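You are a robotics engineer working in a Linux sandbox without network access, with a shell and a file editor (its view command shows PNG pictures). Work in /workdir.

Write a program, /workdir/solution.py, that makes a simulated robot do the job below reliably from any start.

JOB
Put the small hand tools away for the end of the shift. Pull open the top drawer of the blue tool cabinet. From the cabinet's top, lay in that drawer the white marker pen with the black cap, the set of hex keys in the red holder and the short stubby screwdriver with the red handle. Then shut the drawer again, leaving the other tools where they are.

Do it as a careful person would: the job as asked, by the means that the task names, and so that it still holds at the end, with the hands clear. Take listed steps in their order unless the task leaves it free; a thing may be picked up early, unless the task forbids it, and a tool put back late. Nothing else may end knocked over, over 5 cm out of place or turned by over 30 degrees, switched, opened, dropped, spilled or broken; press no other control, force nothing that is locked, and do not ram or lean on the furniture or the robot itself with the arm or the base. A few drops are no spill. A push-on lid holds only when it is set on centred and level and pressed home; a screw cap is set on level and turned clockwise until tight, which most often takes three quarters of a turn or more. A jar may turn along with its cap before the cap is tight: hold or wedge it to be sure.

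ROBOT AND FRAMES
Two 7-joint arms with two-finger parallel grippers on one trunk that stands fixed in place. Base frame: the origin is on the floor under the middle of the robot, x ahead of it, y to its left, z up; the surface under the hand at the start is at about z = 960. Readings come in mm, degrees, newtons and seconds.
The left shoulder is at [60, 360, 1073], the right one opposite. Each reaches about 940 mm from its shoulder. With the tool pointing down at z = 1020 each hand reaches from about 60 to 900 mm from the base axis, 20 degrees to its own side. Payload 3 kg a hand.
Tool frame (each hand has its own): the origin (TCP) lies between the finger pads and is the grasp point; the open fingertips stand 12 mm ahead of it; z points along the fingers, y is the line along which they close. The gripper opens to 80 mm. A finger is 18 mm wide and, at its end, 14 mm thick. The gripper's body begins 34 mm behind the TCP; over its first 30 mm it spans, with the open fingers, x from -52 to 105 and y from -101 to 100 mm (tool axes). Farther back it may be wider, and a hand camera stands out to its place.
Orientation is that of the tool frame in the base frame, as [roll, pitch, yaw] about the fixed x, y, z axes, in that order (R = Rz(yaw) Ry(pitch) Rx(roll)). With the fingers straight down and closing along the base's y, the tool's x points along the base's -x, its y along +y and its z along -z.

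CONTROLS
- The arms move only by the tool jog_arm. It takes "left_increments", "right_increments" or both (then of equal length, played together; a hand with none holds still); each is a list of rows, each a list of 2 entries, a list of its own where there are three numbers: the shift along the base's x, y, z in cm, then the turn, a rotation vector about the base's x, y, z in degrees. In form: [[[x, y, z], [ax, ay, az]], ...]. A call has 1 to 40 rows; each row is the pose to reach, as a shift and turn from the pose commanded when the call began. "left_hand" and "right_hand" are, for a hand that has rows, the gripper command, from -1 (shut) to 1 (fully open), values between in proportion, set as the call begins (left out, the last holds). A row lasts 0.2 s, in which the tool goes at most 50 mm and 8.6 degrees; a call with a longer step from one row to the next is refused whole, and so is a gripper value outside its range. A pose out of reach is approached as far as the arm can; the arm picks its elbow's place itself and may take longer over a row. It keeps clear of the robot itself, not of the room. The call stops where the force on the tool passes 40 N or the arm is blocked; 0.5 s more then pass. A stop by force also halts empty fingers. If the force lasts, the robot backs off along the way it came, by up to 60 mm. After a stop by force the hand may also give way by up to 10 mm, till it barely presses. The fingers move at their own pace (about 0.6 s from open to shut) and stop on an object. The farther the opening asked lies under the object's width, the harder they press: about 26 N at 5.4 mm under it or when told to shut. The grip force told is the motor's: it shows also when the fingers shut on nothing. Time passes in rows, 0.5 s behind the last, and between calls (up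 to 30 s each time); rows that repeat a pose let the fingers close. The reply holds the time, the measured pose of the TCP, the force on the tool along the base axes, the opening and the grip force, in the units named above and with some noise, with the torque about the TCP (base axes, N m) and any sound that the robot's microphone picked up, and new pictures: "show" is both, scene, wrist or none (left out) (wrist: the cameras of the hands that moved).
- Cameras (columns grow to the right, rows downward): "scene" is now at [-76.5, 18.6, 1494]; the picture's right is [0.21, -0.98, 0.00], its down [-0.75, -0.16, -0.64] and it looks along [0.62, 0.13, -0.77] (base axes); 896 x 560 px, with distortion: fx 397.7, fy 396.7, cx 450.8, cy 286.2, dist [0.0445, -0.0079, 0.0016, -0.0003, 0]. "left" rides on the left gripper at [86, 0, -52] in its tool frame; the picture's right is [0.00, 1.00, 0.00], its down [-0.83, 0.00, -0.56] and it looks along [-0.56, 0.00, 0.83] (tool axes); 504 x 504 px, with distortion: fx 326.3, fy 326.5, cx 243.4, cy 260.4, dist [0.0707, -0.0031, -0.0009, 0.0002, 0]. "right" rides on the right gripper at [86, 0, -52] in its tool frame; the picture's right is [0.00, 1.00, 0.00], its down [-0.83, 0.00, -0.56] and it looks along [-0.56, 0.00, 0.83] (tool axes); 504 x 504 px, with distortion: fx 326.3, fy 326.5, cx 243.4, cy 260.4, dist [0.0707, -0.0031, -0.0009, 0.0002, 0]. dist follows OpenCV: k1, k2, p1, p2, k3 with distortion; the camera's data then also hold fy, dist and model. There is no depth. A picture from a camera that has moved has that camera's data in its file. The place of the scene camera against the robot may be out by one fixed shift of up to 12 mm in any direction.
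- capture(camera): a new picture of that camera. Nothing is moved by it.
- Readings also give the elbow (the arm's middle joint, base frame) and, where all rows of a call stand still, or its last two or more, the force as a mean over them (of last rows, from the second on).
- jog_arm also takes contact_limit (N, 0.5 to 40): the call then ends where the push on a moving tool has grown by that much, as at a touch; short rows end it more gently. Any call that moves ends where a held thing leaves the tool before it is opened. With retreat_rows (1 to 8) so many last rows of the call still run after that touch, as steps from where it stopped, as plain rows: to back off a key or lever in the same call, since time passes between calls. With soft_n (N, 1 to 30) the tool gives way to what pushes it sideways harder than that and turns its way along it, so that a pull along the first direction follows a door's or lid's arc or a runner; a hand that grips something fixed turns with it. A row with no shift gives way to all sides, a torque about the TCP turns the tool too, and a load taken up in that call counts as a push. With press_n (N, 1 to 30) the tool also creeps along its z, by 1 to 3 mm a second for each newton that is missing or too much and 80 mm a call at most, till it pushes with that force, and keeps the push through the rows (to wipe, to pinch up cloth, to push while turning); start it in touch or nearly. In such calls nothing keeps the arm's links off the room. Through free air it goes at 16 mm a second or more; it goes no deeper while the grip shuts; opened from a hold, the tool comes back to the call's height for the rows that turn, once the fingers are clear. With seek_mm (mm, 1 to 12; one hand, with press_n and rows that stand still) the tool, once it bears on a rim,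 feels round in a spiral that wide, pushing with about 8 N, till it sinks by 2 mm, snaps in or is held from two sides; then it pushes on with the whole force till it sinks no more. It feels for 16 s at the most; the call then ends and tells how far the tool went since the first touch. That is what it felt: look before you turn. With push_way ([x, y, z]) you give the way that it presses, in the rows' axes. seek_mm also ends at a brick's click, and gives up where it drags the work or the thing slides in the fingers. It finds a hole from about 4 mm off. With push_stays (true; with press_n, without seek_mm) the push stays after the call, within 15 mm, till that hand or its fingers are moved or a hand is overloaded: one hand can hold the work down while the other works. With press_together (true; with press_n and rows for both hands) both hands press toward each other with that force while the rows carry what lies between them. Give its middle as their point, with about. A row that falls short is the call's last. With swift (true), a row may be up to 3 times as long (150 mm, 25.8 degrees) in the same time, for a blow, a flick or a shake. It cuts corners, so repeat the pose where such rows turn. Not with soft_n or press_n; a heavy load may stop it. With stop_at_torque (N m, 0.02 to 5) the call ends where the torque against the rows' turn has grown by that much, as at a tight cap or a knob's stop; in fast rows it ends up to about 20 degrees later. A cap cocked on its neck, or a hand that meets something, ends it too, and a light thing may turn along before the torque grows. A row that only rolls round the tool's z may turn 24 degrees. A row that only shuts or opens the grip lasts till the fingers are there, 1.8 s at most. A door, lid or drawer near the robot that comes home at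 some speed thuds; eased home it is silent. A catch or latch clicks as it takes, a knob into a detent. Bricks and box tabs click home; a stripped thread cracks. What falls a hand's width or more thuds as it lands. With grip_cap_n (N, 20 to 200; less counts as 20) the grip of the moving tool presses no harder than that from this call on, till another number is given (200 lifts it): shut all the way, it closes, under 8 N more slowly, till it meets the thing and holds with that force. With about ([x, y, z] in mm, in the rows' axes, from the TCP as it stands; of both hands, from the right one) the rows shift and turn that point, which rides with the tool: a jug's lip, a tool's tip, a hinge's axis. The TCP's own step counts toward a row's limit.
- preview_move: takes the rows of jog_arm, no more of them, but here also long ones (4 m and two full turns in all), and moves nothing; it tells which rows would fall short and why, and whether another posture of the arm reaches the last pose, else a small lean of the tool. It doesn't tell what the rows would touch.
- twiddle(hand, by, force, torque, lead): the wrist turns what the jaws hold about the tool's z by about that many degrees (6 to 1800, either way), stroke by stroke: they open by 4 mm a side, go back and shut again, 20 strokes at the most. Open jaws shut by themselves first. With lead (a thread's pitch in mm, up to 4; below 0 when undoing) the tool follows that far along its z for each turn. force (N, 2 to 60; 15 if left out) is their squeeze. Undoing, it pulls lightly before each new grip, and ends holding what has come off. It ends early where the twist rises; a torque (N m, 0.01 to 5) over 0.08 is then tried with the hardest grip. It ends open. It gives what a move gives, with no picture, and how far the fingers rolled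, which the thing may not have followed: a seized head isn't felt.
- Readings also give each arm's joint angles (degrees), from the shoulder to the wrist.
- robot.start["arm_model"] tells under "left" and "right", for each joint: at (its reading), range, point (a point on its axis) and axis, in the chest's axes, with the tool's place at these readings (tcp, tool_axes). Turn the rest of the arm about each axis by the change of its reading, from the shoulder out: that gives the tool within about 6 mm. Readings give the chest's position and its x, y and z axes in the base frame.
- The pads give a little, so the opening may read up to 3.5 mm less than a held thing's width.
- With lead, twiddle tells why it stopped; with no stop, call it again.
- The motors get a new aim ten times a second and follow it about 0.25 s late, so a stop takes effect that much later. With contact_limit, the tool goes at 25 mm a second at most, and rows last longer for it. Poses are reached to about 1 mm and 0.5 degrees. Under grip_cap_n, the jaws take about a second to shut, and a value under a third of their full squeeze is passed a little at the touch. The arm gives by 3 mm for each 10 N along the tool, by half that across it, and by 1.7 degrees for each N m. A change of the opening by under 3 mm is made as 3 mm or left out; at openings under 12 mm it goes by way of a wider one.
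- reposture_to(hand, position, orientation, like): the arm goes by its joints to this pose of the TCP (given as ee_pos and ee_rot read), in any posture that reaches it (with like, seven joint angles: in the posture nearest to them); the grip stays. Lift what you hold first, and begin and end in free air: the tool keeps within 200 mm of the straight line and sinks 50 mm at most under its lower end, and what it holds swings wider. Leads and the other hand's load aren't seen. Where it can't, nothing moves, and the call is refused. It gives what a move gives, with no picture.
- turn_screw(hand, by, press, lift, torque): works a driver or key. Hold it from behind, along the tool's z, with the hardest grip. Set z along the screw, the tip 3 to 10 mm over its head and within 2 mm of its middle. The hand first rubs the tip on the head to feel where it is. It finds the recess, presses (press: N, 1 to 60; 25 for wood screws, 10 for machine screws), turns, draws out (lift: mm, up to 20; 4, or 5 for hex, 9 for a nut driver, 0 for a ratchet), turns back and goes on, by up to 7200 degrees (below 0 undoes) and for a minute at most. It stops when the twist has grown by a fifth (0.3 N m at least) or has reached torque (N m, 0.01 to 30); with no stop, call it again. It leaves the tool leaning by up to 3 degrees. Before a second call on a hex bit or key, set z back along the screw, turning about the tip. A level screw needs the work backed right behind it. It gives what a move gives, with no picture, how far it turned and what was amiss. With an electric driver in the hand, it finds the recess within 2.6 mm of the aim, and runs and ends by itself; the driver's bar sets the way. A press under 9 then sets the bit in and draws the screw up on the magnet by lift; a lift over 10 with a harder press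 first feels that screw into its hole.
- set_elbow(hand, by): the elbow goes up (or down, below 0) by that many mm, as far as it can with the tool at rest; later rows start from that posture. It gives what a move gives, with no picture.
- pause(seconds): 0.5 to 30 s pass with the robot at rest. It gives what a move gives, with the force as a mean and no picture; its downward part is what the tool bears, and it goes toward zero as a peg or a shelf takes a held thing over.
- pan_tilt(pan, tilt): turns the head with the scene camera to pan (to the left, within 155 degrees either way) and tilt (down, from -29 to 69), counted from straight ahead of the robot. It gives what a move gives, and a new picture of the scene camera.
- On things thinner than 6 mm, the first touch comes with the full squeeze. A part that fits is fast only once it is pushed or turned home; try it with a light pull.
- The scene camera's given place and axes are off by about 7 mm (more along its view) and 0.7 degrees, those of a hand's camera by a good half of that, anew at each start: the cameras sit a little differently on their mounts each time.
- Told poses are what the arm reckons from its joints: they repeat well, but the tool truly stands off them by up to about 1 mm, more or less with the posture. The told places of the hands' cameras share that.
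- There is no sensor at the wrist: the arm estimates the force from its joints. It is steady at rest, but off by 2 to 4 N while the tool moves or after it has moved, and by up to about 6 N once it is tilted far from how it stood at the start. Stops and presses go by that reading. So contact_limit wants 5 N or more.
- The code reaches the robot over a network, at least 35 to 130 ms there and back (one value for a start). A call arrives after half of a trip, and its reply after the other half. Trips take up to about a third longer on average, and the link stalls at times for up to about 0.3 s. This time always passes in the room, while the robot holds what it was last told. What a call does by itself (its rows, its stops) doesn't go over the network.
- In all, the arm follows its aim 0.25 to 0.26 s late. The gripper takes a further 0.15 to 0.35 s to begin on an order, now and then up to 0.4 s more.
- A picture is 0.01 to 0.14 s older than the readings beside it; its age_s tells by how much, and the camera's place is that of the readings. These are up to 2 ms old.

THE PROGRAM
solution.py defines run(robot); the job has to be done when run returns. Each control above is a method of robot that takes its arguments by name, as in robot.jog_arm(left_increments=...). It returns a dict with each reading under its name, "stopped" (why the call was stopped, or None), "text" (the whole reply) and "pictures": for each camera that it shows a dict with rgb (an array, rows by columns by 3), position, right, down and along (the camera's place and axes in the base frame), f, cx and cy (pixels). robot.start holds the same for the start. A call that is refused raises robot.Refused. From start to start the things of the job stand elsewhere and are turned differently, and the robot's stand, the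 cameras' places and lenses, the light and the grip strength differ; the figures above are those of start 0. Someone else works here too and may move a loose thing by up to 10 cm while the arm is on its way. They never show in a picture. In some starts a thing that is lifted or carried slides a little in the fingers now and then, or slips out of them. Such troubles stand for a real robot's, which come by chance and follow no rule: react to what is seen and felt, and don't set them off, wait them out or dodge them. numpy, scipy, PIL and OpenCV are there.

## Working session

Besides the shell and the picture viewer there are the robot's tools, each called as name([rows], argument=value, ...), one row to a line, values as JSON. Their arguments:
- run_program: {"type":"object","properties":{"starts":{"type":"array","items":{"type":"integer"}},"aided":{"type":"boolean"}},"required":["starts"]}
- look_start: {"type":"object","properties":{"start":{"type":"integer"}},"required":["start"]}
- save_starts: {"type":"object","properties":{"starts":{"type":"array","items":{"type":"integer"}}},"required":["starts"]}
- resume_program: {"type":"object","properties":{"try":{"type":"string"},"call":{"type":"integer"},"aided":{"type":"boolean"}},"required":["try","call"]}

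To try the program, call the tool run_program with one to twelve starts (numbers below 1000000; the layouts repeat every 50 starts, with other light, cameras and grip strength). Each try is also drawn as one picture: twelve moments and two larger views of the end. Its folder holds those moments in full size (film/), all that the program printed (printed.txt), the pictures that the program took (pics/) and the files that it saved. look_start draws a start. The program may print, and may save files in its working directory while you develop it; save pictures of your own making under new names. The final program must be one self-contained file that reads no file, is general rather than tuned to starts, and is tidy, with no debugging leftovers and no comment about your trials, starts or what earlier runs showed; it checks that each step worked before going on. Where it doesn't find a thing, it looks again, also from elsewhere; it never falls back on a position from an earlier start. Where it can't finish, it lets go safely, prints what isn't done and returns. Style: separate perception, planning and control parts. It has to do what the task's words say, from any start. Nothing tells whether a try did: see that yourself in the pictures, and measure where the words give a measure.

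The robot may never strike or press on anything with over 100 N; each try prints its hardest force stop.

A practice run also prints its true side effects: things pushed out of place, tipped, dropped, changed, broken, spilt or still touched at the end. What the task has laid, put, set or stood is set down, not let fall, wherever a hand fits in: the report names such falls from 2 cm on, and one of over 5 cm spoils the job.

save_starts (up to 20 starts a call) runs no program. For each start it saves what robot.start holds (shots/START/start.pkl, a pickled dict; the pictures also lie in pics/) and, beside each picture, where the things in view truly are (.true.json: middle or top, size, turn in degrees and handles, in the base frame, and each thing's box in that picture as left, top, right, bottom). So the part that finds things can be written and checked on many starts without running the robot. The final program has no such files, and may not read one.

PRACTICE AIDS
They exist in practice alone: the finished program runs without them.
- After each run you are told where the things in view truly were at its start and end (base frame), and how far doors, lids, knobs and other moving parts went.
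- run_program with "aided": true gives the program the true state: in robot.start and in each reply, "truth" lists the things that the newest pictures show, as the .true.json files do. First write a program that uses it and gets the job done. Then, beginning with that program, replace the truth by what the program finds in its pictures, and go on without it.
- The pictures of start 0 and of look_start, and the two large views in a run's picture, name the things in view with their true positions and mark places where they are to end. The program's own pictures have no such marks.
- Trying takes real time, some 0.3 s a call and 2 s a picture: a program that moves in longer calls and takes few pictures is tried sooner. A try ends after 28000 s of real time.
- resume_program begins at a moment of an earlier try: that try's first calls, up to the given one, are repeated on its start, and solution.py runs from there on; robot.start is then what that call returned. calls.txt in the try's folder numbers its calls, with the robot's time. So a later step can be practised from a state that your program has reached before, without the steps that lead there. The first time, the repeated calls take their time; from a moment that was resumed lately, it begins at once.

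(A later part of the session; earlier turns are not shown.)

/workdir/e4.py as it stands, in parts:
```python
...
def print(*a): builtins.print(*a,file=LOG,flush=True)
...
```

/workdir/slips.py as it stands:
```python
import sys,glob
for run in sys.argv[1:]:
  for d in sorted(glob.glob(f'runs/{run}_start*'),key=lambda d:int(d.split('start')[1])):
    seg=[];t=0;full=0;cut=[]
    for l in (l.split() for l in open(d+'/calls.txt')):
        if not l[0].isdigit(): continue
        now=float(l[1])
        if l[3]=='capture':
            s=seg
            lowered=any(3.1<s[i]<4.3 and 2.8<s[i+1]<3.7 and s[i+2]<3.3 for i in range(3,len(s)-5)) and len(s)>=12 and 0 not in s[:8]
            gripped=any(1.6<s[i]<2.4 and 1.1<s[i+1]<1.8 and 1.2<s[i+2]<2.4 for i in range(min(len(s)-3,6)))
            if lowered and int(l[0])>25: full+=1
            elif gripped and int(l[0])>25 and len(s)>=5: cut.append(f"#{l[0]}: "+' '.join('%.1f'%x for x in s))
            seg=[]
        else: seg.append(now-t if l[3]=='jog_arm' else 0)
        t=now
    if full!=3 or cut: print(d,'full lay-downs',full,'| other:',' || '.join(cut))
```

run_program(starts=[1200,2351,3402,4553,5604,6755,7806,8958,9009,10160,11211,12362])

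```text
start 1200: the program ran to its end; ended at 220 s after 94 calls; force stops 0; side effects: none; picture: runs/038_start1200/film.png
truly, at the start (base frame, mm): top tool cabinet drawer middle [571.0, 0.0, 872.0], slid to 0.0 (shut 0.0, open 375.0); marker pen middle [495.0, -148.0, 969.0], turned 73.0 degrees; hex key set middle [769.0, -87.0, 974.0], turned -72.0 degrees; stubby screwdriver middle [635.0, -200.0, 976.0], turned -95.0 degrees; wire brush middle [488.0, 76.0, 980.0], turned -82.0 degrees; spirit level middle [646.0, 99.0, 986.0], turned -83.0 degrees; hex key middle [509.0, 298.0, 962.0], turned 7.0 degrees; flat screwdriver middle [755.0, 143.0, 975.0], turned -95.0 degrees
truly, at the end (base frame, mm): top tool cabinet drawer middle [571.0, 0.0, 872.0], slid to -0.0 (shut 0.0, open 375.0); marker pen middle [578.0, 3.0, 861.0], turned 0.0 degrees; hex key set middle [582.0, -97.0, 866.0], turned 0.0 degrees; stubby screwdriver middle [563.0, 107.0, 869.0], turned -179.0 degrees; hex key middle [509.0, 298.0, 962.0], turned 7.0 degrees
truly, parts that move: top tool cabinet drawer slides from 0 (shut) to 375 (open) mm: 0 at the start, 0 to 248.6 on the way, -0 at the end; second tool cabinet drawer slides from 0 (shut) to 375 (open) mm: 0 at the start, 0 to 0 on the way, 0 at the end; third tool cabinet drawer slides from 0 (shut) to 375 (open) mm: 0 at the start, 0 to 0 on the way, 0 at the end; fourth tool cabinet drawer slides from 0 (shut) to 375 (open) mm: 0 at the start, 0 to 0 on the way, 0 at the end
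The three tools are in the shut drawer.

start 2351: the program ran to its end; ended at 238 s after 99 calls; force stops 0; side effects: none; picture: runs/038_start2351/film.png
truly, at the start (base frame, mm): top tool cabinet drawer middle [571.0, 50.0, 872.0], slid to 0.0 (shut 0.0, open 375.0); marker pen middle [588.0, 18.0, 969.0], turned -94.0 degrees; hex key set middle [659.0, -202.0, 974.0], turned 66.0 degrees; stubby screwdriver middle [787.0, -4.0, 976.0], turned 1.0 degrees; hex key middle [509.0, 348.0, 962.0], turned 7.0 degrees; wire brush middle [488.0, 126.0, 980.0], turned -83.0 degrees; spirit level middle [688.0, 115.0, 986.0], turned -83.0 degrees; flat screwdriver middle [797.0, 159.0, 975.0], turned -95.0 degrees
truly, at the end (base frame, mm): top tool cabinet drawer middle [571.0, 50.0, 872.0], slid to -0.0 (shut 0.0, open 375.0); marker pen middle [554.0, 47.0, 861.0], turned 0.0 degrees; hex key set middle [591.0, -51.0, 866.0], turned 0.0 degrees; stubby screwdriver middle [612.0, 118.0, 869.0], turned -8.0 degrees; hex key middle [509.0, 348.0, 962.0], turned 7.0 degrees
truly, parts that move: top tool cabinet drawer slides from 0 (shut) to 375 (open) mm: 0 at the start, 0 to 245.7 on the way, -0 at the end; second tool cabinet drawer slides from 0 (shut) to 375 (open) mm: 0 at the start, 0 to 0 on the way, 0 at the end; third tool cabinet drawer slides from 0 (shut) to 375 (open) mm: 0 at the start, 0 to 0 on the way, 0 at the end; fourth tool cabinet drawer slides from 0 (shut) to 375 (open) mm: 0 at the start, 0 to 0 on the way, 0 at the end
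The three tools are in the shut drawer.

start 3402: the program ran to its end; ended at 252 s after 96 calls; force stops 0; side effects: none; picture: runs/038_start3402/film.png
truly, at the start (base frame, mm): top tool cabinet drawer middle [571.0, 50.0, 872.0], slid to 0.0 (shut 0.0, open 375.0); marker pen middle [718.0, -182.0, 969.0], turned -72.0 degrees; hex key set middle [842.0, -230.0, 974.0], turned -132.0 degrees; stubby screwdriver middle [810.0, 3.0, 976.0], turned -119.0 degrees; wire brush middle [488.0, 126.0, 980.0], turned -82.0 degrees; hex key middle [509.0, 348.0, 962.0], turned 7.0 degrees; spirit level middle [657.0, 149.0, 986.0], turned -83.0 degrees; flat screwdriver middle [766.0, 193.0, 975.0], turned -95.0 degrees
truly, at the end (base frame, mm): top tool cabinet drawer middle [571.0, 50.0, 872.0], slid to -0.0 (shut 0.0, open 375.0); marker pen middle [576.0, 49.0, 861.0], turned 0.0 degrees; hex key set middle [607.0, 135.0, 866.0], turned 180.0 degrees; stubby screwdriver middle [599.0, -35.0, 869.0], turned -180.0 degrees; hex key middle [509.0, 348.0, 962.0], turned 7.0 degrees
truly, parts that move: top tool cabinet drawer slides from 0 (shut) to 375 (open) mm: 0 at the start, 0 to 249.4 on the way, -0 at the end; second tool cabinet drawer slides from 0 (shut) to 375 (open) mm: 0 at the start, 0 to 0 on the way, 0 at the end; third tool cabinet drawer slides from 0 (shut) to 375 (open) mm: 0 at the start, 0 to 0 on the way, 0 at the end; fourth tool cabinet drawer slides from 0 (shut) to 375 (open) mm: 0 at the start, 0 to 0 on the way, 0 at the end
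The three tools are in the shut drawer.

start 4553: the program ran to its end; ended at 234 s after 96 calls; force stops 0; side effects: none; picture: runs/038_start4553/film.png
truly, at the start (base frame, mm): top tool cabinet drawer middle [571.0, 50.0, 872.0], slid to 0.0 (shut 0.0, open 375.0); marker pen middle [525.0, -191.0, 969.0], turned -39.0 degrees; hex key set middle [670.0, -176.0, 974.0], turned 86.0 degrees; stubby screwdriver middle [853.0, -249.0, 976.0], turned -38.0 degrees; wire brush middle [488.0, 126.0, 980.0], turned -82.0 degrees; spirit level middle [688.0, 118.0, 986.0], turned -83.0 degrees; flat screwdriver middle [797.0, 162.0, 975.0], turned -95.0 degrees; hex key middle [509.0, 348.0, 962.0], turned 7.0 degrees
truly, at the end (base frame, mm): top tool cabinet drawer middle [571.0, 50.0, 872.0], slid to -0.0 (shut 0.0, open 375.0); marker pen middle [577.0, 48.0, 861.0], turned 0.0 degrees; hex key set middle [591.0, -52.0, 866.0], turned 0.0 degrees; stubby screwdriver middle [552.0, 151.0, 869.0], turned -180.0 degrees; hex key middle [509.0, 348.0, 962.0], turned 7.0 degrees
truly, parts that move: top tool cabinet drawer slides from 0 (shut) to 375 (open) mm: 0 at the start, 0 to 247.9 on the way, -0 at the end; second tool cabinet drawer slides from 0 (shut) to 375 (open) mm: 0 at the start, 0 to 0 on the way, 0 at the end; third tool cabinet drawer slides from 0 (shut) to 375 (open) mm: 0 at the start, 0 to 0 on the way, 0 at the end; fourth tool cabinet drawer slides from 0 (shut) to 375 (open) mm: 0 at the start, 0 to 0 on the way, 0 at the end
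The three tools are in the shut drawer.

start 5604: the program ran to its end; ended at 228 s after 96 calls; force stops 0; side effects: none; picture: runs/038_start5604/film.png
truly, at the start (base frame, mm): top tool cabinet drawer middle [571.0, 0.0, 872.0], slid to 0.0 (shut 0.0, open 375.0); marker pen middle [526.0, -135.0, 969.0], turned -121.0 degrees; hex key set middle [637.0, -194.0, 974.0], turned 136.0 degrees; stubby screwdriver middle [818.0, -229.0, 976.0], turned -52.0 degrees; wire brush middle [488.0, 76.0, 980.0], turned -82.0 degrees; spirit level middle [653.0, 99.0, 986.0], turned -83.0 degrees; hex key middle [509.0, 298.0, 962.0], turned 7.0 degrees; flat screwdriver middle [762.0, 143.0, 975.0], turned -95.0 degrees
truly, at the end (base frame, mm): top tool cabinet drawer middle [571.0, 0.0, 872.0], slid to -0.0 (shut 0.0, open 375.0); marker pen middle [571.0, 9.0, 861.0], turned 180.0 degrees; hex key set middle [591.0, -84.0, 866.0], turned -180.0 degrees; stubby screwdriver middle [550.0, 102.0, 869.0], turned -180.0 degrees; hex key middle [509.0, 298.0, 962.0], turned 7.0 degrees
truly, parts that move: top tool cabinet drawer slides from 0 (shut) to 375 (open) mm: 0 at the start, 0 to 248.6 on the way, -0 at the end; second tool cabinet drawer slides from 0 (shut) to 375 (open) mm: 0 at the start, 0 to 0 on the way, 0 at the end; third tool cabinet drawer slides from 0 (shut) to 375 (open) mm: 0 at the start, 0 to 0 on the way, 0 at the end; fourth tool cabinet drawer slides from 0 (shut) to 375 (open) mm: 0 at the start, 0 to 0 on the way, 0 at the end
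The three tools are in the shut drawer.

start 6755: the program ran to its end; ended at 224 s after 96 calls; force stops 0; side effects: none; picture: runs/038_start6755/film.png
truly, at the start (base frame, mm): top tool cabinet drawer middle [521.0, 50.0, 872.0], slid to 0.0 (shut 0.0, open 375.0); marker pen middle [512.0, -192.0, 969.0], turned 66.0 degrees; hex key set middle [732.0, -178.0, 974.0], turned 77.0 degrees; stubby screwdriver middle [652.0, -211.0, 976.0], turned -98.0 degrees; wire brush middle [438.0, 126.0, 980.0], turned -82.0 degrees; spirit level middle [579.0, 149.0, 986.0], turned -83.0 degrees; hex key middle [459.0, 348.0, 962.0], turned 7.0 degrees; flat screwdriver middle [689.0, 193.0, 975.0], turned -95.0 degrees
truly, at the end (base frame, mm): top tool cabinet drawer middle [521.0, 50.0, 872.0], slid to -0.0 (shut 0.0, open 375.0); marker pen middle [497.0, 50.0, 861.0], turned 0.0 degrees; hex key set middle [499.0, 136.0, 866.0], turned 0.0 degrees; stubby screwdriver middle [476.0, -17.0, 869.0], turned 179.0 degrees; hex key middle [459.0, 348.0, 962.0], turned 7.0 degrees
truly, parts that move: top tool cabinet drawer slides from 0 (shut) to 375 (open) mm: 0 at the start, 0 to 197.9 on the way, -0 at the end; second tool cabinet drawer slides from 0 (shut) to 375 (open) mm: 0 at the start, 0 to 0 on the way, 0 at the end; third tool cabinet drawer slides from 0 (shut) to 375 (open) mm: 0 at the start, 0 to 0 on the way, 0 at the end; fourth tool cabinet drawer slides from 0 (shut) to 375 (open) mm: 0 at the start, 0 to 0 on the way, 0 at the end
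The three tools are in the shut drawer.

start 7806: the program ran to its end; ended at 231 s after 96 calls; force stops 0; side effects: none; picture: runs/038_start7806/film.png
truly, at the start (base frame, mm): top tool cabinet drawer middle [571.0, 50.0, 872.0], slid to 0.0 (shut 0.0, open 375.0); marker pen middle [561.0, -143.0, 969.0], turned 44.0 degrees; hex key set middle [806.0, -220.0, 974.0], turned 132.0 degrees; stubby screwdriver middle [830.0, -81.0, 976.0], turned -155.0 degrees; spirit level middle [645.0, 149.0, 986.0], turned -83.0 degrees; wire brush middle [488.0, 126.0, 980.0], turned -83.0 degrees; hex key middle [509.0, 348.0, 962.0], turned 7.0 degrees; flat screwdriver middle [754.0, 193.0, 975.0], turned -95.0 degrees
truly, at the end (base frame, mm): top tool cabinet drawer middle [571.0, 50.0, 872.0], slid to -0.0 (shut 0.0, open 375.0); marker pen middle [572.0, 49.0, 861.0], turned 0.0 degrees; hex key set middle [595.0, -51.0, 866.0], turned 0.0 degrees; stubby screwdriver middle [583.0, 154.0, 869.0], turned -178.0 degrees; hex key middle [509.0, 348.0, 962.0], turned 7.0 degrees
truly, parts that move: top tool cabinet drawer slides from 0 (shut) to 375 (open) mm: 0 at the start, 0 to 249.3 on the way, -0 at the end; second tool cabinet drawer slides from 0 (shut) to 375 (open) mm: 0 at the start, 0 to 0 on the way, 0 at the end; third tool cabinet drawer slides from 0 (shut) to 375 (open) mm: 0 at the start, 0 to 0 on the way, 0 at the end; fourth tool cabinet drawer slides from 0 (shut) to 375 (open) mm: 0 at the start, 0 to 0 on the way, 0 at the end
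The three tools are in the shut drawer.

start 8958: the program ran to its end; ended at 230 s after 96 calls; force stops 0; side effects: none; picture: runs/038_start8958/film.png
truly, at the start (base frame, mm): top tool cabinet drawer middle [521.0, 50.0, 872.0], slid to 0.0 (shut 0.0, open 375.0); marker pen middle [484.0, -132.0, 969.0], turned 45.0 degrees; hex key set middle [605.0, -155.0, 974.0], turned 111.0 degrees; stubby screwdriver middle [738.0, 9.0, 976.0], turned -81.0 degrees; spirit level middle [605.0, 149.0, 986.0], turned -83.0 degrees; flat screwdriver middle [714.0, 193.0, 975.0], turned -95.0 degrees; hex key middle [459.0, 348.0, 962.0], turned 7.0 degrees; wire brush middle [438.0, 126.0, 980.0], turned -83.0 degrees
truly, at the end (base frame, mm): top tool cabinet drawer middle [521.0, 50.0, 872.0], slid to -0.0 (shut 0.0, open 375.0); marker pen middle [498.0, 49.0, 861.0], turned 0.0 degrees; hex key set middle [495.0, 137.0, 866.0], turned -180.0 degrees; stubby screwdriver middle [493.0, -79.0, 861.0], turned 40.0 degrees; hex key middle [459.0, 348.0, 962.0], turned 7.0 degrees
truly, parts that move: top tool cabinet drawer slides from 0 (shut) to 375 (open) mm: 0 at the start, 0 to 198.3 on the way, -0 at the end; second tool cabinet drawer slides from 0 (shut) to 375 (open) mm: 0 at the start, 0 to 0 on the way, 0 at the end; third tool cabinet drawer slides from 0 (shut) to 375 (open) mm: 0 at the start, 0 to 0 on the way, 0 at the end; fourth tool cabinet drawer slides from 0 (shut) to 375 (open) mm: 0 at the start, 0 to 0 on the way, 0 at the end
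The three tools are in the shut drawer.

start 9009: the program ran to its end; ended at 257 s after 100 calls; force stops 0; side effects: none; picture: runs/038_start9009/film.png
truly, at the start (base frame, mm): top tool cabinet drawer middle [571.0, 100.0, 872.0], slid to 0.0 (shut 0.0, open 375.0); marker pen middle [526.0, -78.0, 969.0], turned -96.0 degrees; hex key set middle [763.0, 84.0, 974.0], turned 161.0 degrees; stubby screwdriver middle [830.0, -136.0, 976.0], turned -128.0 degrees; wire brush middle [488.0, 176.0, 980.0], turned -83.0 degrees; hex key middle [509.0, 398.0, 962.0], turned 7.0 degrees; spirit level middle [642.0, 199.0, 986.0], turned -83.0 degrees; flat screwdriver middle [751.0, 243.0, 975.0], turned -95.0 degrees; second tool cabinet drawer middle [571.0, 100.0, 779.0], slid to 0.0 (shut 0.0, open 375.0)
truly, at the end (base frame, mm): top tool cabinet drawer middle [571.0, 100.0, 872.0], slid to -0.0 (shut 0.0, open 375.0); marker pen middle [569.0, 104.0, 861.0], turned -180.0 degrees; hex key set middle [560.0, 0.0, 866.0], turned 0.0 degrees; stubby screwdriver middle [589.0, 206.0, 869.0], turned -178.0 degrees; hex key middle [509.0, 398.0, 962.0], turned 7.0 degrees
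truly, parts that move: top tool cabinet drawer slides from 0 (shut) to 375 (open) mm: 0 at the start, 0 to 248.1 on the way, -0 at the end; second tool cabinet drawer slides from 0 (shut) to 375 (open) mm: 0 at the start, 0 to 0 on the way, 0 at the end; third tool cabinet drawer slides from 0 (shut) to 375 (open) mm: 0 at the start, 0 to 0 on the way, 0 at the end; fourth tool cabinet drawer slides from 0 (shut) to 375 (open) mm: 0 at the start, 0 to 0 on the way, 0 at the end
The three tools are in the shut drawer.

start 10160: the program ran to its end; ended at 247 s after 99 calls; force stops 0; side effects: none; picture: runs/038_start10160/film.png
truly, at the start (base frame, mm): top tool cabinet drawer middle [571.0, 50.0, 872.0], slid to 0.0 (shut 0.0, open 375.0); marker pen middle [585.0, -215.0, 969.0], turned 27.0 degrees; hex key set middle [844.0, -26.0, 974.0], turned 119.0 degrees; stubby screwdriver middle [805.0, -158.0, 976.0], turned -105.0 degrees; wire brush middle [488.0, 126.0, 980.0], turned -82.0 degrees; spirit level middle [639.0, 149.0, 986.0], turned -83.0 degrees; hex key middle [509.0, 348.0, 962.0], turned 7.0 degrees; flat screwdriver middle [749.0, 193.0, 975.0], turned -95.0 degrees; second tool cabinet drawer middle [571.0, 50.0, 779.0], slid to 0.0 (shut 0.0, open 375.0)
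truly, at the end (base frame, mm): top tool cabinet drawer middle [571.0, 50.0, 872.0], slid to -0.0 (shut 0.0, open 375.0); marker pen middle [579.0, 49.0, 861.0], turned 0.0 degrees; hex key set middle [622.0, -50.0, 866.0], turned -180.0 degrees; stubby screwdriver middle [580.0, 158.0, 869.0], turned 178.0 degrees; hex key middle [509.0, 348.0, 962.0], turned 7.0 degrees
truly, parts that move: top tool cabinet drawer slides from 0 (shut) to 375 (open) mm: 0 at the start, 0 to 247.7 on the way, -0 at the end; second tool cabinet drawer slides from 0 (shut) to 375 (open) mm: 0 at the start, 0 to 0 on the way, 0 at the end; third tool cabinet drawer slides from 0 (shut) to 375 (open) mm: 0 at the start, 0 to 0 on the way, 0 at the end; fourth tool cabinet drawer slides from 0 (shut) to 375 (open) mm: 0 at the start, 0 to 0 on the way, 0 at the end
The three tools are in the shut drawer.

start 11211: the program ran to its end; ended at 218 s after 94 calls; force stops 1, the hardest at 40 N; side effects: none; picture: runs/038_start11211/film.png
truly, at the start (base frame, mm): top tool cabinet drawer middle [521.0, 50.0, 872.0], slid to 0.0 (shut 0.0, open 375.0); marker pen middle [475.0, -177.0, 969.0], turned 34.0 degrees; hex key set middle [691.0, -154.0, 974.0], turned -166.0 degrees; stubby screwdriver middle [697.0, -6.0, 976.0], turned 51.0 degrees; spirit level middle [579.0, 149.0, 986.0], turned -83.0 degrees; wire brush middle [438.0, 126.0, 980.0], turned -83.0 degrees; flat screwdriver middle [689.0, 193.0, 975.0], turned -95.0 degrees; hex key middle [459.0, 348.0, 962.0], turned 7.0 degrees
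truly, at the end (base frame, mm): top tool cabinet drawer middle [521.0, 50.0, 872.0], slid to -0.0 (shut 0.0, open 375.0); marker pen middle [499.0, 49.0, 861.0], turned 0.0 degrees; hex key set middle [501.0, -35.0, 866.0], turned 180.0 degrees; stubby screwdriver middle [516.0, 132.0, 869.0], turned -2.0 degrees; hex key middle [459.0, 348.0, 962.0], turned 7.0 degrees
truly, parts that move: top tool cabinet drawer slides from 0 (shut) to 375 (open) mm: 0 at the start, 0 to 196.3 on the way, -0 at the end; second tool cabinet drawer slides from 0 (shut) to 375 (open) mm: 0 at the start, 0 to 0 on the way, 0 at the end; third tool cabinet drawer slides from 0 (shut) to 375 (open) mm: 0 at the start, 0 to 0 on the way, 0 at the end; fourth tool cabinet drawer slides from 0 (shut) to 375 (open) mm: 0 at the start, 0 to 0 on the way, 0 at the end
The three tools are in the shut drawer.

start 12362: the program ran to its end; ended at 288 s after 122 calls; force stops 0; side effects: none; picture: runs/038_start12362/film.png
truly, at the start (base frame, mm): top tool cabinet drawer middle [521.0, 100.0, 872.0], slid to 0.0 (shut 0.0, open 375.0); marker pen middle [421.0, -93.0, 969.0], turned 92.0 degrees; hex key set middle [774.0, -144.0, 974.0], turned -21.0 degrees; stubby screwdriver middle [688.0, 65.0, 976.0], turned -105.0 degrees; spirit level middle [570.0, 199.0, 986.0], turned -83.0 degrees; flat screwdriver middle [679.0, 243.0, 975.0], turned -95.0 degrees; hex key middle [459.0, 398.0, 962.0], turned 7.0 degrees; wire brush middle [438.0, 176.0, 980.0], turned -83.0 degrees
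truly, at the end (base frame, mm): top tool cabinet drawer middle [521.0, 100.0, 872.0], slid to -0.0 (shut 0.0, open 375.0); marker pen middle [495.0, 100.0, 861.0], turned 0.0 degrees; hex key set middle [495.0, 18.0, 866.0], turned 180.0 degrees; stubby screwdriver middle [466.0, -51.0, 869.0], turned 180.0 degrees; hex key middle [459.0, 398.0, 962.0], turned 7.0 degrees
truly, parts that move: top tool cabinet drawer slides from 0 (shut) to 375 (open) mm: 0 at the start, 0 to 198.9 on the way, -0 at the end; second tool cabinet drawer slides from 0 (shut) to 375 (open) mm: 0 at the start, 0 to 0 on the way, 0 at the end; third tool cabinet drawer slides from 0 (shut) to 375 (open) mm: 0 at the start, 0 to 0 on the way, 0 at the end; fourth tool cabinet drawer slides from 0 (shut) to 375 (open) mm: 0 at the start, 0 to 0 on the way, 0 at the end
The three tools are in the shut drawer.
```

```bash
cd /workdir && python slips.py 038; for s in 11211 6755 8958; do echo $s; awk '{printf "%s:%.1f%s ", $1, $2-t, ($4=="jog_arm"?"":substr($4,1,1)); t=$2} END{print ""}' runs/038_start$s/calls.txt | tr ' ' '\n' | (head -24 | tr '\n' ' '; echo); awk '{printf "%s:%.1f%s ", $1, $2-t, ($4=="jog_arm"?"":substr($4,1,1)); t=$2} END{print ""}' runs/038_start$s/calls.txt | tr ' ' '\n' | tail -16 | tr '\n' ' '; echo; done; cat runs/038_start11211/printed.txt
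```

```text
runs/038_start8958 full lay-downs 2 | other: #81: 1.8 1.4 2.0 1.9 4.5 2.4 1.8 1.6 2.0
runs/038_start12362 full lay-downs 3 | other: #33: 1.9 1.9 1.6 1.6 2.1 || #45: 1.8 2.0 1.7 1.6 1.8
11211
1:1.2p 2:4.5 3:0.0c 4:4.2 5:0.0c 6:15.1 7:3.7 8:3.1r 9:2.4 10:3.3 11:1.8 12:1.3 13:1.9 14:3.6 15:2.2 16:1.7 17:2.4 18:2.7r 19:1.8 20:0.0c 21:3.1r 22:1.7 23:0.1c 24:2.2 
80:1.9 81:2.0 82:1.9 83:0.1c 84:2.3 85:1.7 86:2.8 87:4.9 88:5.0 89:3.4 90:2.5 91:1.7 92:2.0 93:4.3 94:2.3r  
6755
1:1.2p 2:4.1 3:0.1c 4:4.1 5:0.0c 6:14.6 7:3.7 8:3.1r 9:2.4 10:3.3 11:1.8 12:1.4 13:1.9 14:3.6 15:1.7 16:1.8 17:2.3 18:2.8r 19:1.7 20:0.1c 21:3.7r 22:1.7 23:0.1c 24:2.2 
82:1.9 83:2.0 84:1.9 85:0.1c 86:2.3 87:1.8 88:2.7 89:5.0 90:4.9 91:4.4 92:2.5 93:1.7 94:2.0 95:4.3 96:2.4r  
8958
1:1.1p 2:4.3 3:0.1c 4:4.3 5:0.0c 6:10.7 7:3.7 8:3.2r 9:2.4 10:3.1 11:2.8 12:1.3 13:2.2 14:3.6 15:3.4 16:1.7 17:2.4 18:2.8r 19:1.8 20:0.0c 21:3.1r 22:1.8 23:0.1c 24:2.0 
82:4.4 83:2.4r 84:5.1 85:1.8 86:2.7 87:5.0 88:4.8 89:4.8 90:2.3 91:1.7 92:2.0 93:2.2 94:2.9r 95:4.2 96:2.9r  
The three tools are in the shut drawer.
```

```bash
cd /workdir && cat > solution.py <<'E'
def run(robot):
    s = robot.start
    print(s["stopped"], s["right_ee_pos"], s["right_force"], s["right_grip_width"])
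E
```

```text
(no output)
```

resume_program(try="runs/038_start11211", call=89)

```text
start 11211: the program ran to its end; ended at 205 s after 0 calls; force stops 1, the hardest at 40 N; side effects: none; picture: runs/039_start11211/film.png
truly, at the start (base frame, mm): top tool cabinet drawer middle [521.0, 50.0, 872.0], slid to 0.0 (shut 0.0, open 375.0); marker pen middle [475.0, -177.0, 969.0], turned 34.0 degrees; hex key set middle [691.0, -154.0, 974.0], turned -166.0 degrees; stubby screwdriver middle [697.0, -6.0, 976.0], turned 51.0 degrees; spirit level middle [579.0, 149.0, 986.0], turned -83.0 degrees; wire brush middle [438.0, 126.0, 980.0], turned -83.0 degrees; flat screwdriver middle [689.0, 193.0, 975.0], turned -95.0 degrees; hex key middle [459.0, 348.0, 962.0], turned 7.0 degrees
truly, at the end (base frame, mm): top tool cabinet drawer middle [521.0, 50.0, 872.0], slid to -0.0 (shut 0.0, open 375.0); hex key set middle [501.0, -35.0, 866.0], turned 180.0 degrees; stubby screwdriver middle [516.0, 132.0, 869.0], turned -2.0 degrees; wire brush middle [438.0, 126.0, 980.0], turned -83.0 degrees; second tool cabinet drawer middle [521.0, 50.0, 779.0], slid to 0.0 (shut 0.0, open 375.0); spirit level middle [579.0, 149.0, 986.0], turned -83.0 degrees; third tool cabinet drawer middle [521.0, 50.0, 685.0], slid to 0.0 (shut 0.0, open 375.0); hex key middle [459.0, 348.0, 962.0], turned 7.0 degrees; fourth tool cabinet drawer middle [521.0, 50.0, 592.0], slid to 0.0 (shut 0.0, open 375.0); flat screwdriver middle [689.0, 193.0, 975.0], turned -95.0 degrees
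truly, parts that move: top tool cabinet drawer slides from 0 (shut) to 375 (open) mm: 0 at the start, 0 to 196.3 on the way, -0 at the end; second tool cabinet drawer slides from 0 (shut) to 375 (open) mm: 0 at the start, 0 to 0 on the way, 0 at the end; third tool cabinet drawer slides from 0 (shut) to 375 (open) mm: 0 at the start, 0 to 0 on the way, 0 at the end; fourth tool cabinet drawer slides from 0 (shut) to 375 (open) mm: 0 at the start, 0 to 0 on the way, 0 at the end
stopped in row 15 (right hand): the force on the tool passed its limit at 40 N (the readings are from after the stop); the commanded pose is now the measured one [343.2, 20.5, 925.1] [0.0, 1.5, 1.6] 9.9
```

```bash
cd /workdir && cp v/final_b.py solution.py; d=$(ls -d runs/*_start1200 | tail -1); awk '/^SHUT/{f=1} f' runs/037_start46/log.txt runs/037_start183/log.txt | sed -E 's/ q\[[^]]*\]//; s/stopped in row//; s/\(right hand\)|\(left hand\)//' | cut -c1-130 | head -12
```

```text
SHUT_DRAWER
  #99 t248.7 l n17 [419.8, 559.9, 1242.7] [-180, 0, 180] F[1, 0, 0] w79.7   
  #100 t251.8 l n0 [419.8, 559.5, 1243.1] [180, 0, 180] F[1, 1, -1] w79.7   
STRAIGHTEN [-30, -26, 0, 120, 0, 86, -29]
  #101 t257.2 r n21 [124.3, 21.4, 1046.4] [-180, 20, 180] F[1, -1, -1] w0.0   
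  #102 t259.0 r n6 [124.7, 21.3, 965.1] [-180, 20, 180] F[0, 0, 0] w0.0   
  #103 t261.9 r n11 [124.6, 21.2, 925.3] [-180, 20, 180] F[1, -1, 0] w0.0 cl10  
  #104 t266.8 r n22 [227.0, 21.1, 924.8] [-180, 20, 180] F[-2, 0, -1] w0.0 cl20  
  #105 t271.8 r n22 [335.5, 20.8, 924.6] [-180, 20, 180] F[-2, 2, 0] w0.0 cl20  
  #106 t274.4 r n10 [374.6, 20.7, 924.4] [-180, 20, 180] F[-3, 1, -1] w0.0 cl20  
  #107 t279.0 r n22 [393.8, 19.8, 924.8] [-180, 20, 180] F[1, 0, -2] w0.0 cl12 STOP  21 : the force on the tool changed by as much
  #108 t281.3 r n18 [393.8, 19.9, 925.0] [-180, 20, -180] F[-2, -1, -2] w0.0 cl22 STOP  8 : the force on the tool changed by as mu
```

```bash
cd /workdir && cat > solution.py <<'E'
import numpy as np
def run(robot):
    s = robot.start
    print(s["stopped"], s["right_ee_pos"], s["right_force"], s["right_grip_width"], s["right_finger_force"], s["right_joint angles"])
    for i in range(3):
        r = robot.jog_arm(right_increments=[[[0.12*k,0,0],[0,0,0]] for k in range(1,8)], contact_limit=12)
        print((r["stopped"] or '')[:90], r["right_ee_pos"], r["right_force"], r["right_grip_width"], r["right_finger_force"])
E
```

```text
(no output)
```

resume_program(try="runs/038_start11211", call=88)

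```text
start 11211: the program ran to its end; ended at 207 s after 3 calls; force stops 0; side effects: cabinet drawer6 is still touched; picture: runs/040_start11211/film.png
truly, at the start (base frame, mm): top tool cabinet drawer middle [521.0, 50.0, 872.0], slid to 0.0 (shut 0.0, open 375.0); marker pen middle [475.0, -177.0, 969.0], turned 34.0 degrees; hex key set middle [691.0, -154.0, 974.0], turned -166.0 degrees; stubby screwdriver middle [697.0, -6.0, 976.0], turned 51.0 degrees; spirit level middle [579.0, 149.0, 986.0], turned -83.0 degrees; wire brush middle [438.0, 126.0, 980.0], turned -83.0 degrees; flat screwdriver middle [689.0, 193.0, 975.0], turned -95.0 degrees; hex key middle [459.0, 348.0, 962.0], turned 7.0 degrees
truly, at the end (base frame, mm): top tool cabinet drawer middle [521.0, 50.0, 872.0], slid to -0.0 (shut 0.0, open 375.0); hex key set middle [501.0, -35.0, 866.0], turned 180.0 degrees; stubby screwdriver middle [516.0, 132.0, 869.0], turned -2.0 degrees; wire brush middle [438.0, 126.0, 980.0], turned -83.0 degrees; second tool cabinet drawer middle [521.0, 50.0, 779.0], slid to 0.0 (shut 0.0, open 375.0); spirit level middle [579.0, 149.0, 986.0], turned -83.0 degrees; third tool cabinet drawer middle [521.0, 50.0, 685.0], slid to 0.0 (shut 0.0, open 375.0); hex key middle [459.0, 348.0, 962.0], turned 7.0 degrees; fourth tool cabinet drawer middle [521.0, 50.0, 592.0], slid to 0.0 (shut 0.0, open 375.0); flat screwdriver middle [689.0, 193.0, 975.0], turned -95.0 degrees
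truly, parts that move: top tool cabinet drawer slides from 0 (shut) to 375 (open) mm: 0 at the start, 0 to 196.3 on the way, -0 at the end; second tool cabinet drawer slides from 0 (shut) to 375 (open) mm: 0 at the start, 0 to 0 on the way, 0 at the end; third tool cabinet drawer slides from 0 (shut) to 375 (open) mm: 0 at the start, 0 to 0 on the way, 0 at the end; fourth tool cabinet drawer slides from 0 (shut) to 375 (open) mm: 0 at the start, 0 to 0 on the way, 0 at the end
None [329.0, 20.0, 925.7] [-1.7, 0.9, -0.7] 0.0 13.9 [24.9, -2.8, 31.4, 148.7, -35.4, 26.9, 87.2]
 [337.2, 20.7, 925.5] [-1.8, -0.7, 0.3] 0.0 13.9
 [343.3, 20.1, 925.4] [-9.0, -1.4, 2.2] 0.0 13.8
stopped in row 5 (right hand): the force on the tool changed by as much as was asked; the  [343.2, 20.1, 925.4] [-3.8, 0.7, 0.7] 0.0 13.9
```

```bash
cd /workdir && cp v/final_b.py solution.py; grep -l "passed its limit" runs/*/log.txt | head; grep -h -B3 -A2 "passed its limit" runs/0[23]*/log.txt | sed -E 's/ q\[[^]]*\]//; s/stopped in row//; s/\(right hand\)|\(left hand\)//' | cut -c1-140 | tail -30
```

```text
runs/029_start76/log.txt
  #151 t328.2 r n22 [226.9, 20.2, 924.7] [-180, 20, -180] F[-6, -1, 2] w0.0 cl20  
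  #152 t333.3 r n22 [336.1, 19.9, 924.5] [-180, 20, -180] F[-7, -4, 4] w0.0 cl20  
  #153 t335.5 r n8 [366.3, 19.8, 924.7] [-180, 20, -180] F[-7, -2, 2] w0.0 cl20  
  #154 t339.3 r n22 [393.7, 20.0, 925.1] [-180, 20, -180] F[-2, -1, 1] w0.0 cl12 STOP  17 : the force on the tool passed its limit at 40 N (
  #155 t341.3 r n13 [394.0, 20.2, 925.4] [-179, 20, -179] F[-5, -2, 1] w0.0 cl22 STOP  7 : the force on the tool changed by as much as was a
  #156 t343.1 r n6 [354.1, 20.3, 925.1] [-179, 20, -180] F[-2, -1, 0] w0.0   stops so far: 1, the hardest at 40 N
```

```bash
cd /workdir && cat > solution.py <<'E'
import numpy as np
def run(robot):
    rng = np.random.default_rng(0)
    def go(dx, step, **k):
        n = min(int(np.ceil(abs(dx) / step)), 38)
        return robot.jog_arm(right_increments=[[[dx / 10 * i / n, 0, 0], [0, 0, 0]] for i in range(1, n + 1)], **k)
    r = go(22, 0.6, contact_limit=12)
    for step, lim in ((1.2, 12), (0.6, 12), (1.2, 8)):
        hard, peak = 0, []
        for i in range(30):
            back = rng.uniform(4, 7)
            go(-back, 3)
            r = go(back + 8, step, contact_limit=lim)
            hard += "passed its limit" in (r["stopped"] or "")
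            peak.append(r["right_ee_pos"][0])
        print(step, lim, "hard", hard, np.round([min(peak), max(peak)], 1))
    go(-4, 2)
    for i in range(9):
        r = go(1, 0.5); print(r["right_ee_pos"][0], r["right_force"][0], (r["stopped"] or "")[40:75], end=" | ")
        if r["stopped"]: break
    go(-15, 3)
E
```

```text
(no output)
```

resume_program(try="runs/038_start11211", call=88)

```text
start 11211: the program ran to its end; ended at 574 s after 192 calls; force stops 1, the hardest at 40 N; side effects: none; picture: runs/041_start11211/film.png
truly, at the start (base frame, mm): top tool cabinet drawer middle [521.0, 50.0, 872.0], slid to 0.0 (shut 0.0, open 375.0); marker pen middle [475.0, -177.0, 969.0], turned 34.0 degrees; hex key set middle [691.0, -154.0, 974.0], turned -166.0 degrees; stubby screwdriver middle [697.0, -6.0, 976.0], turned 51.0 degrees; spirit level middle [579.0, 149.0, 986.0], turned -83.0 degrees; wire brush middle [438.0, 126.0, 980.0], turned -83.0 degrees; flat screwdriver middle [689.0, 193.0, 975.0], turned -95.0 degrees; hex key middle [459.0, 348.0, 962.0], turned 7.0 degrees
truly, at the end (base frame, mm): top tool cabinet drawer middle [521.0, 50.0, 872.0], slid to -0.0 (shut 0.0, open 375.0); wire brush middle [438.0, 126.0, 980.0], turned -83.0 degrees; second tool cabinet drawer middle [521.0, 50.0, 779.0], slid to 0.0 (shut 0.0, open 375.0); spirit level middle [579.0, 149.0, 986.0], turned -83.0 degrees; third tool cabinet drawer middle [521.0, 50.0, 685.0], slid to 0.0 (shut 0.0, open 375.0); hex key middle [459.0, 348.0, 962.0], turned 7.0 degrees; fourth tool cabinet drawer middle [521.0, 50.0, 592.0], slid to 0.0 (shut 0.0, open 375.0); flat screwdriver middle [689.0, 193.0, 975.0], turned -95.0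 degrees
truly, parts that move: top tool cabinet drawer slides from 0 (shut) to 375 (open) mm: 0 at the start, 0 to 14.2 on the way, -0 at the end; second tool cabinet drawer slides from 0 (shut) to 375 (open) mm: 0 at the start, 0 to 0 on the way, 0 at the end; third tool cabinet drawer slides from 0 (shut) to 375 (open) mm: 0 at the start, 0 to 0 on the way, 0 at the end; fourth tool cabinet drawer slides from 0 (shut) to 375 (open) mm: 0 at the start, 0 to 0 on the way, 0 at the end
1.2 12 hard 1 [343.  343.3]
0.6 12 hard 0 [343.  343.4]
1.2 8 hard 0 [342.8 343.3]
340.3 -0.6  | 341.3 -0.8  | 342.2 -1.6  | 343.2 -1.8  | 343.2 -4.9  | 343.2 -7.6  | 343.2 -10.4  | 343.2 -13.4  | 343.2 -16.1  |
```

```bash
cd /workdir && cp v/final_b.py solution.py
```

```text
(no output)
```

```bash
cd /workdir && cat > solution.py <<'E'
import numpy as np
def run(robot):
    rng = np.random.default_rng(1)
    def go(dx, step, **k):
        n = min(int(np.ceil(abs(dx) / step)), 38)
        return robot.jog_arm(right_increments=[[[dx / 10 * i / n, 0, 0], [0, 0, 0]] for i in range(1, n + 1)], **k)
    r = go(22, 0.6, contact_limit=12)
    hard = {}
    for i in range(120):
        for step, lim in ((1.2, 12), (0.6, 12), (0.35, 12), (2.4, 12)):
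            back = rng.uniform(2, 4)
            go(-back, 3)
            r = go(back + 8, step, contact_limit=lim)
            hard[step] = hard.get(step, 0) + ("passed its limit" in (r["stopped"] or ""))
    print(hard)
    go(-15, 3)
E
```

```text
(no output)
```

resume_program(try="runs/038_start11211", call=88)

```text
start 11211: the program ran to its end; ended at 1989 s after 962 calls; force stops 1, the hardest at 40 N; side effects: none; picture: runs/042_start11211/film.png
truly, at the start (base frame, mm): top tool cabinet drawer middle [521.0, 50.0, 872.0], slid to 0.0 (shut 0.0, open 375.0); marker pen middle [475.0, -177.0, 969.0], turned 34.0 degrees; hex key set middle [691.0, -154.0, 974.0], turned -166.0 degrees; stubby screwdriver middle [697.0, -6.0, 976.0], turned 51.0 degrees; spirit level middle [579.0, 149.0, 986.0], turned -83.0 degrees; wire brush middle [438.0, 126.0, 980.0], turned -83.0 degrees; flat screwdriver middle [689.0, 193.0, 975.0], turned -95.0 degrees; hex key middle [459.0, 348.0, 962.0], turned 7.0 degrees
truly, at the end (base frame, mm): top tool cabinet drawer middle [521.0, 50.0, 872.0], slid to -0.0 (shut 0.0, open 375.0); wire brush middle [438.0, 126.0, 980.0], turned -83.0 degrees; second tool cabinet drawer middle [521.0, 50.0, 779.0], slid to 0.0 (shut 0.0, open 375.0); spirit level middle [579.0, 149.0, 986.0], turned -83.0 degrees; third tool cabinet drawer middle [521.0, 50.0, 685.0], slid to 0.0 (shut 0.0, open 375.0); hex key middle [459.0, 348.0, 962.0], turned 7.0 degrees; fourth tool cabinet drawer middle [521.0, 50.0, 592.0], slid to 0.0 (shut 0.0, open 375.0); flat screwdriver middle [689.0, 193.0, 975.0], turned -95.0 degrees
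truly, parts that move: top tool cabinet drawer slides from 0 (shut) to 375 (open) mm: 0 at the start, 0 to 14.2 on the way, -0 at the end; second tool cabinet drawer slides from 0 (shut) to 375 (open) mm: 0 at the start, 0 to 0 on the way, 0 at the end; third tool cabinet drawer slides from 0 (shut) to 375 (open) mm: 0 at the start, 0 to 0 on the way, 0 at the end; fourth tool cabinet drawer slides from 0 (shut) to 375 (open) mm: 0 at the start, 0 to 0 on the way, 0 at the end
{1.2: 0, 0.6: 0, 0.35: 0, 2.4: 1}
```

```bash
cd /workdir && cp v/final_b.py solution.py
```

```text
(no output)
```

```bash
cd /workdir && cmp solution.py v/final_b.py && echo same
```

```text
same
```

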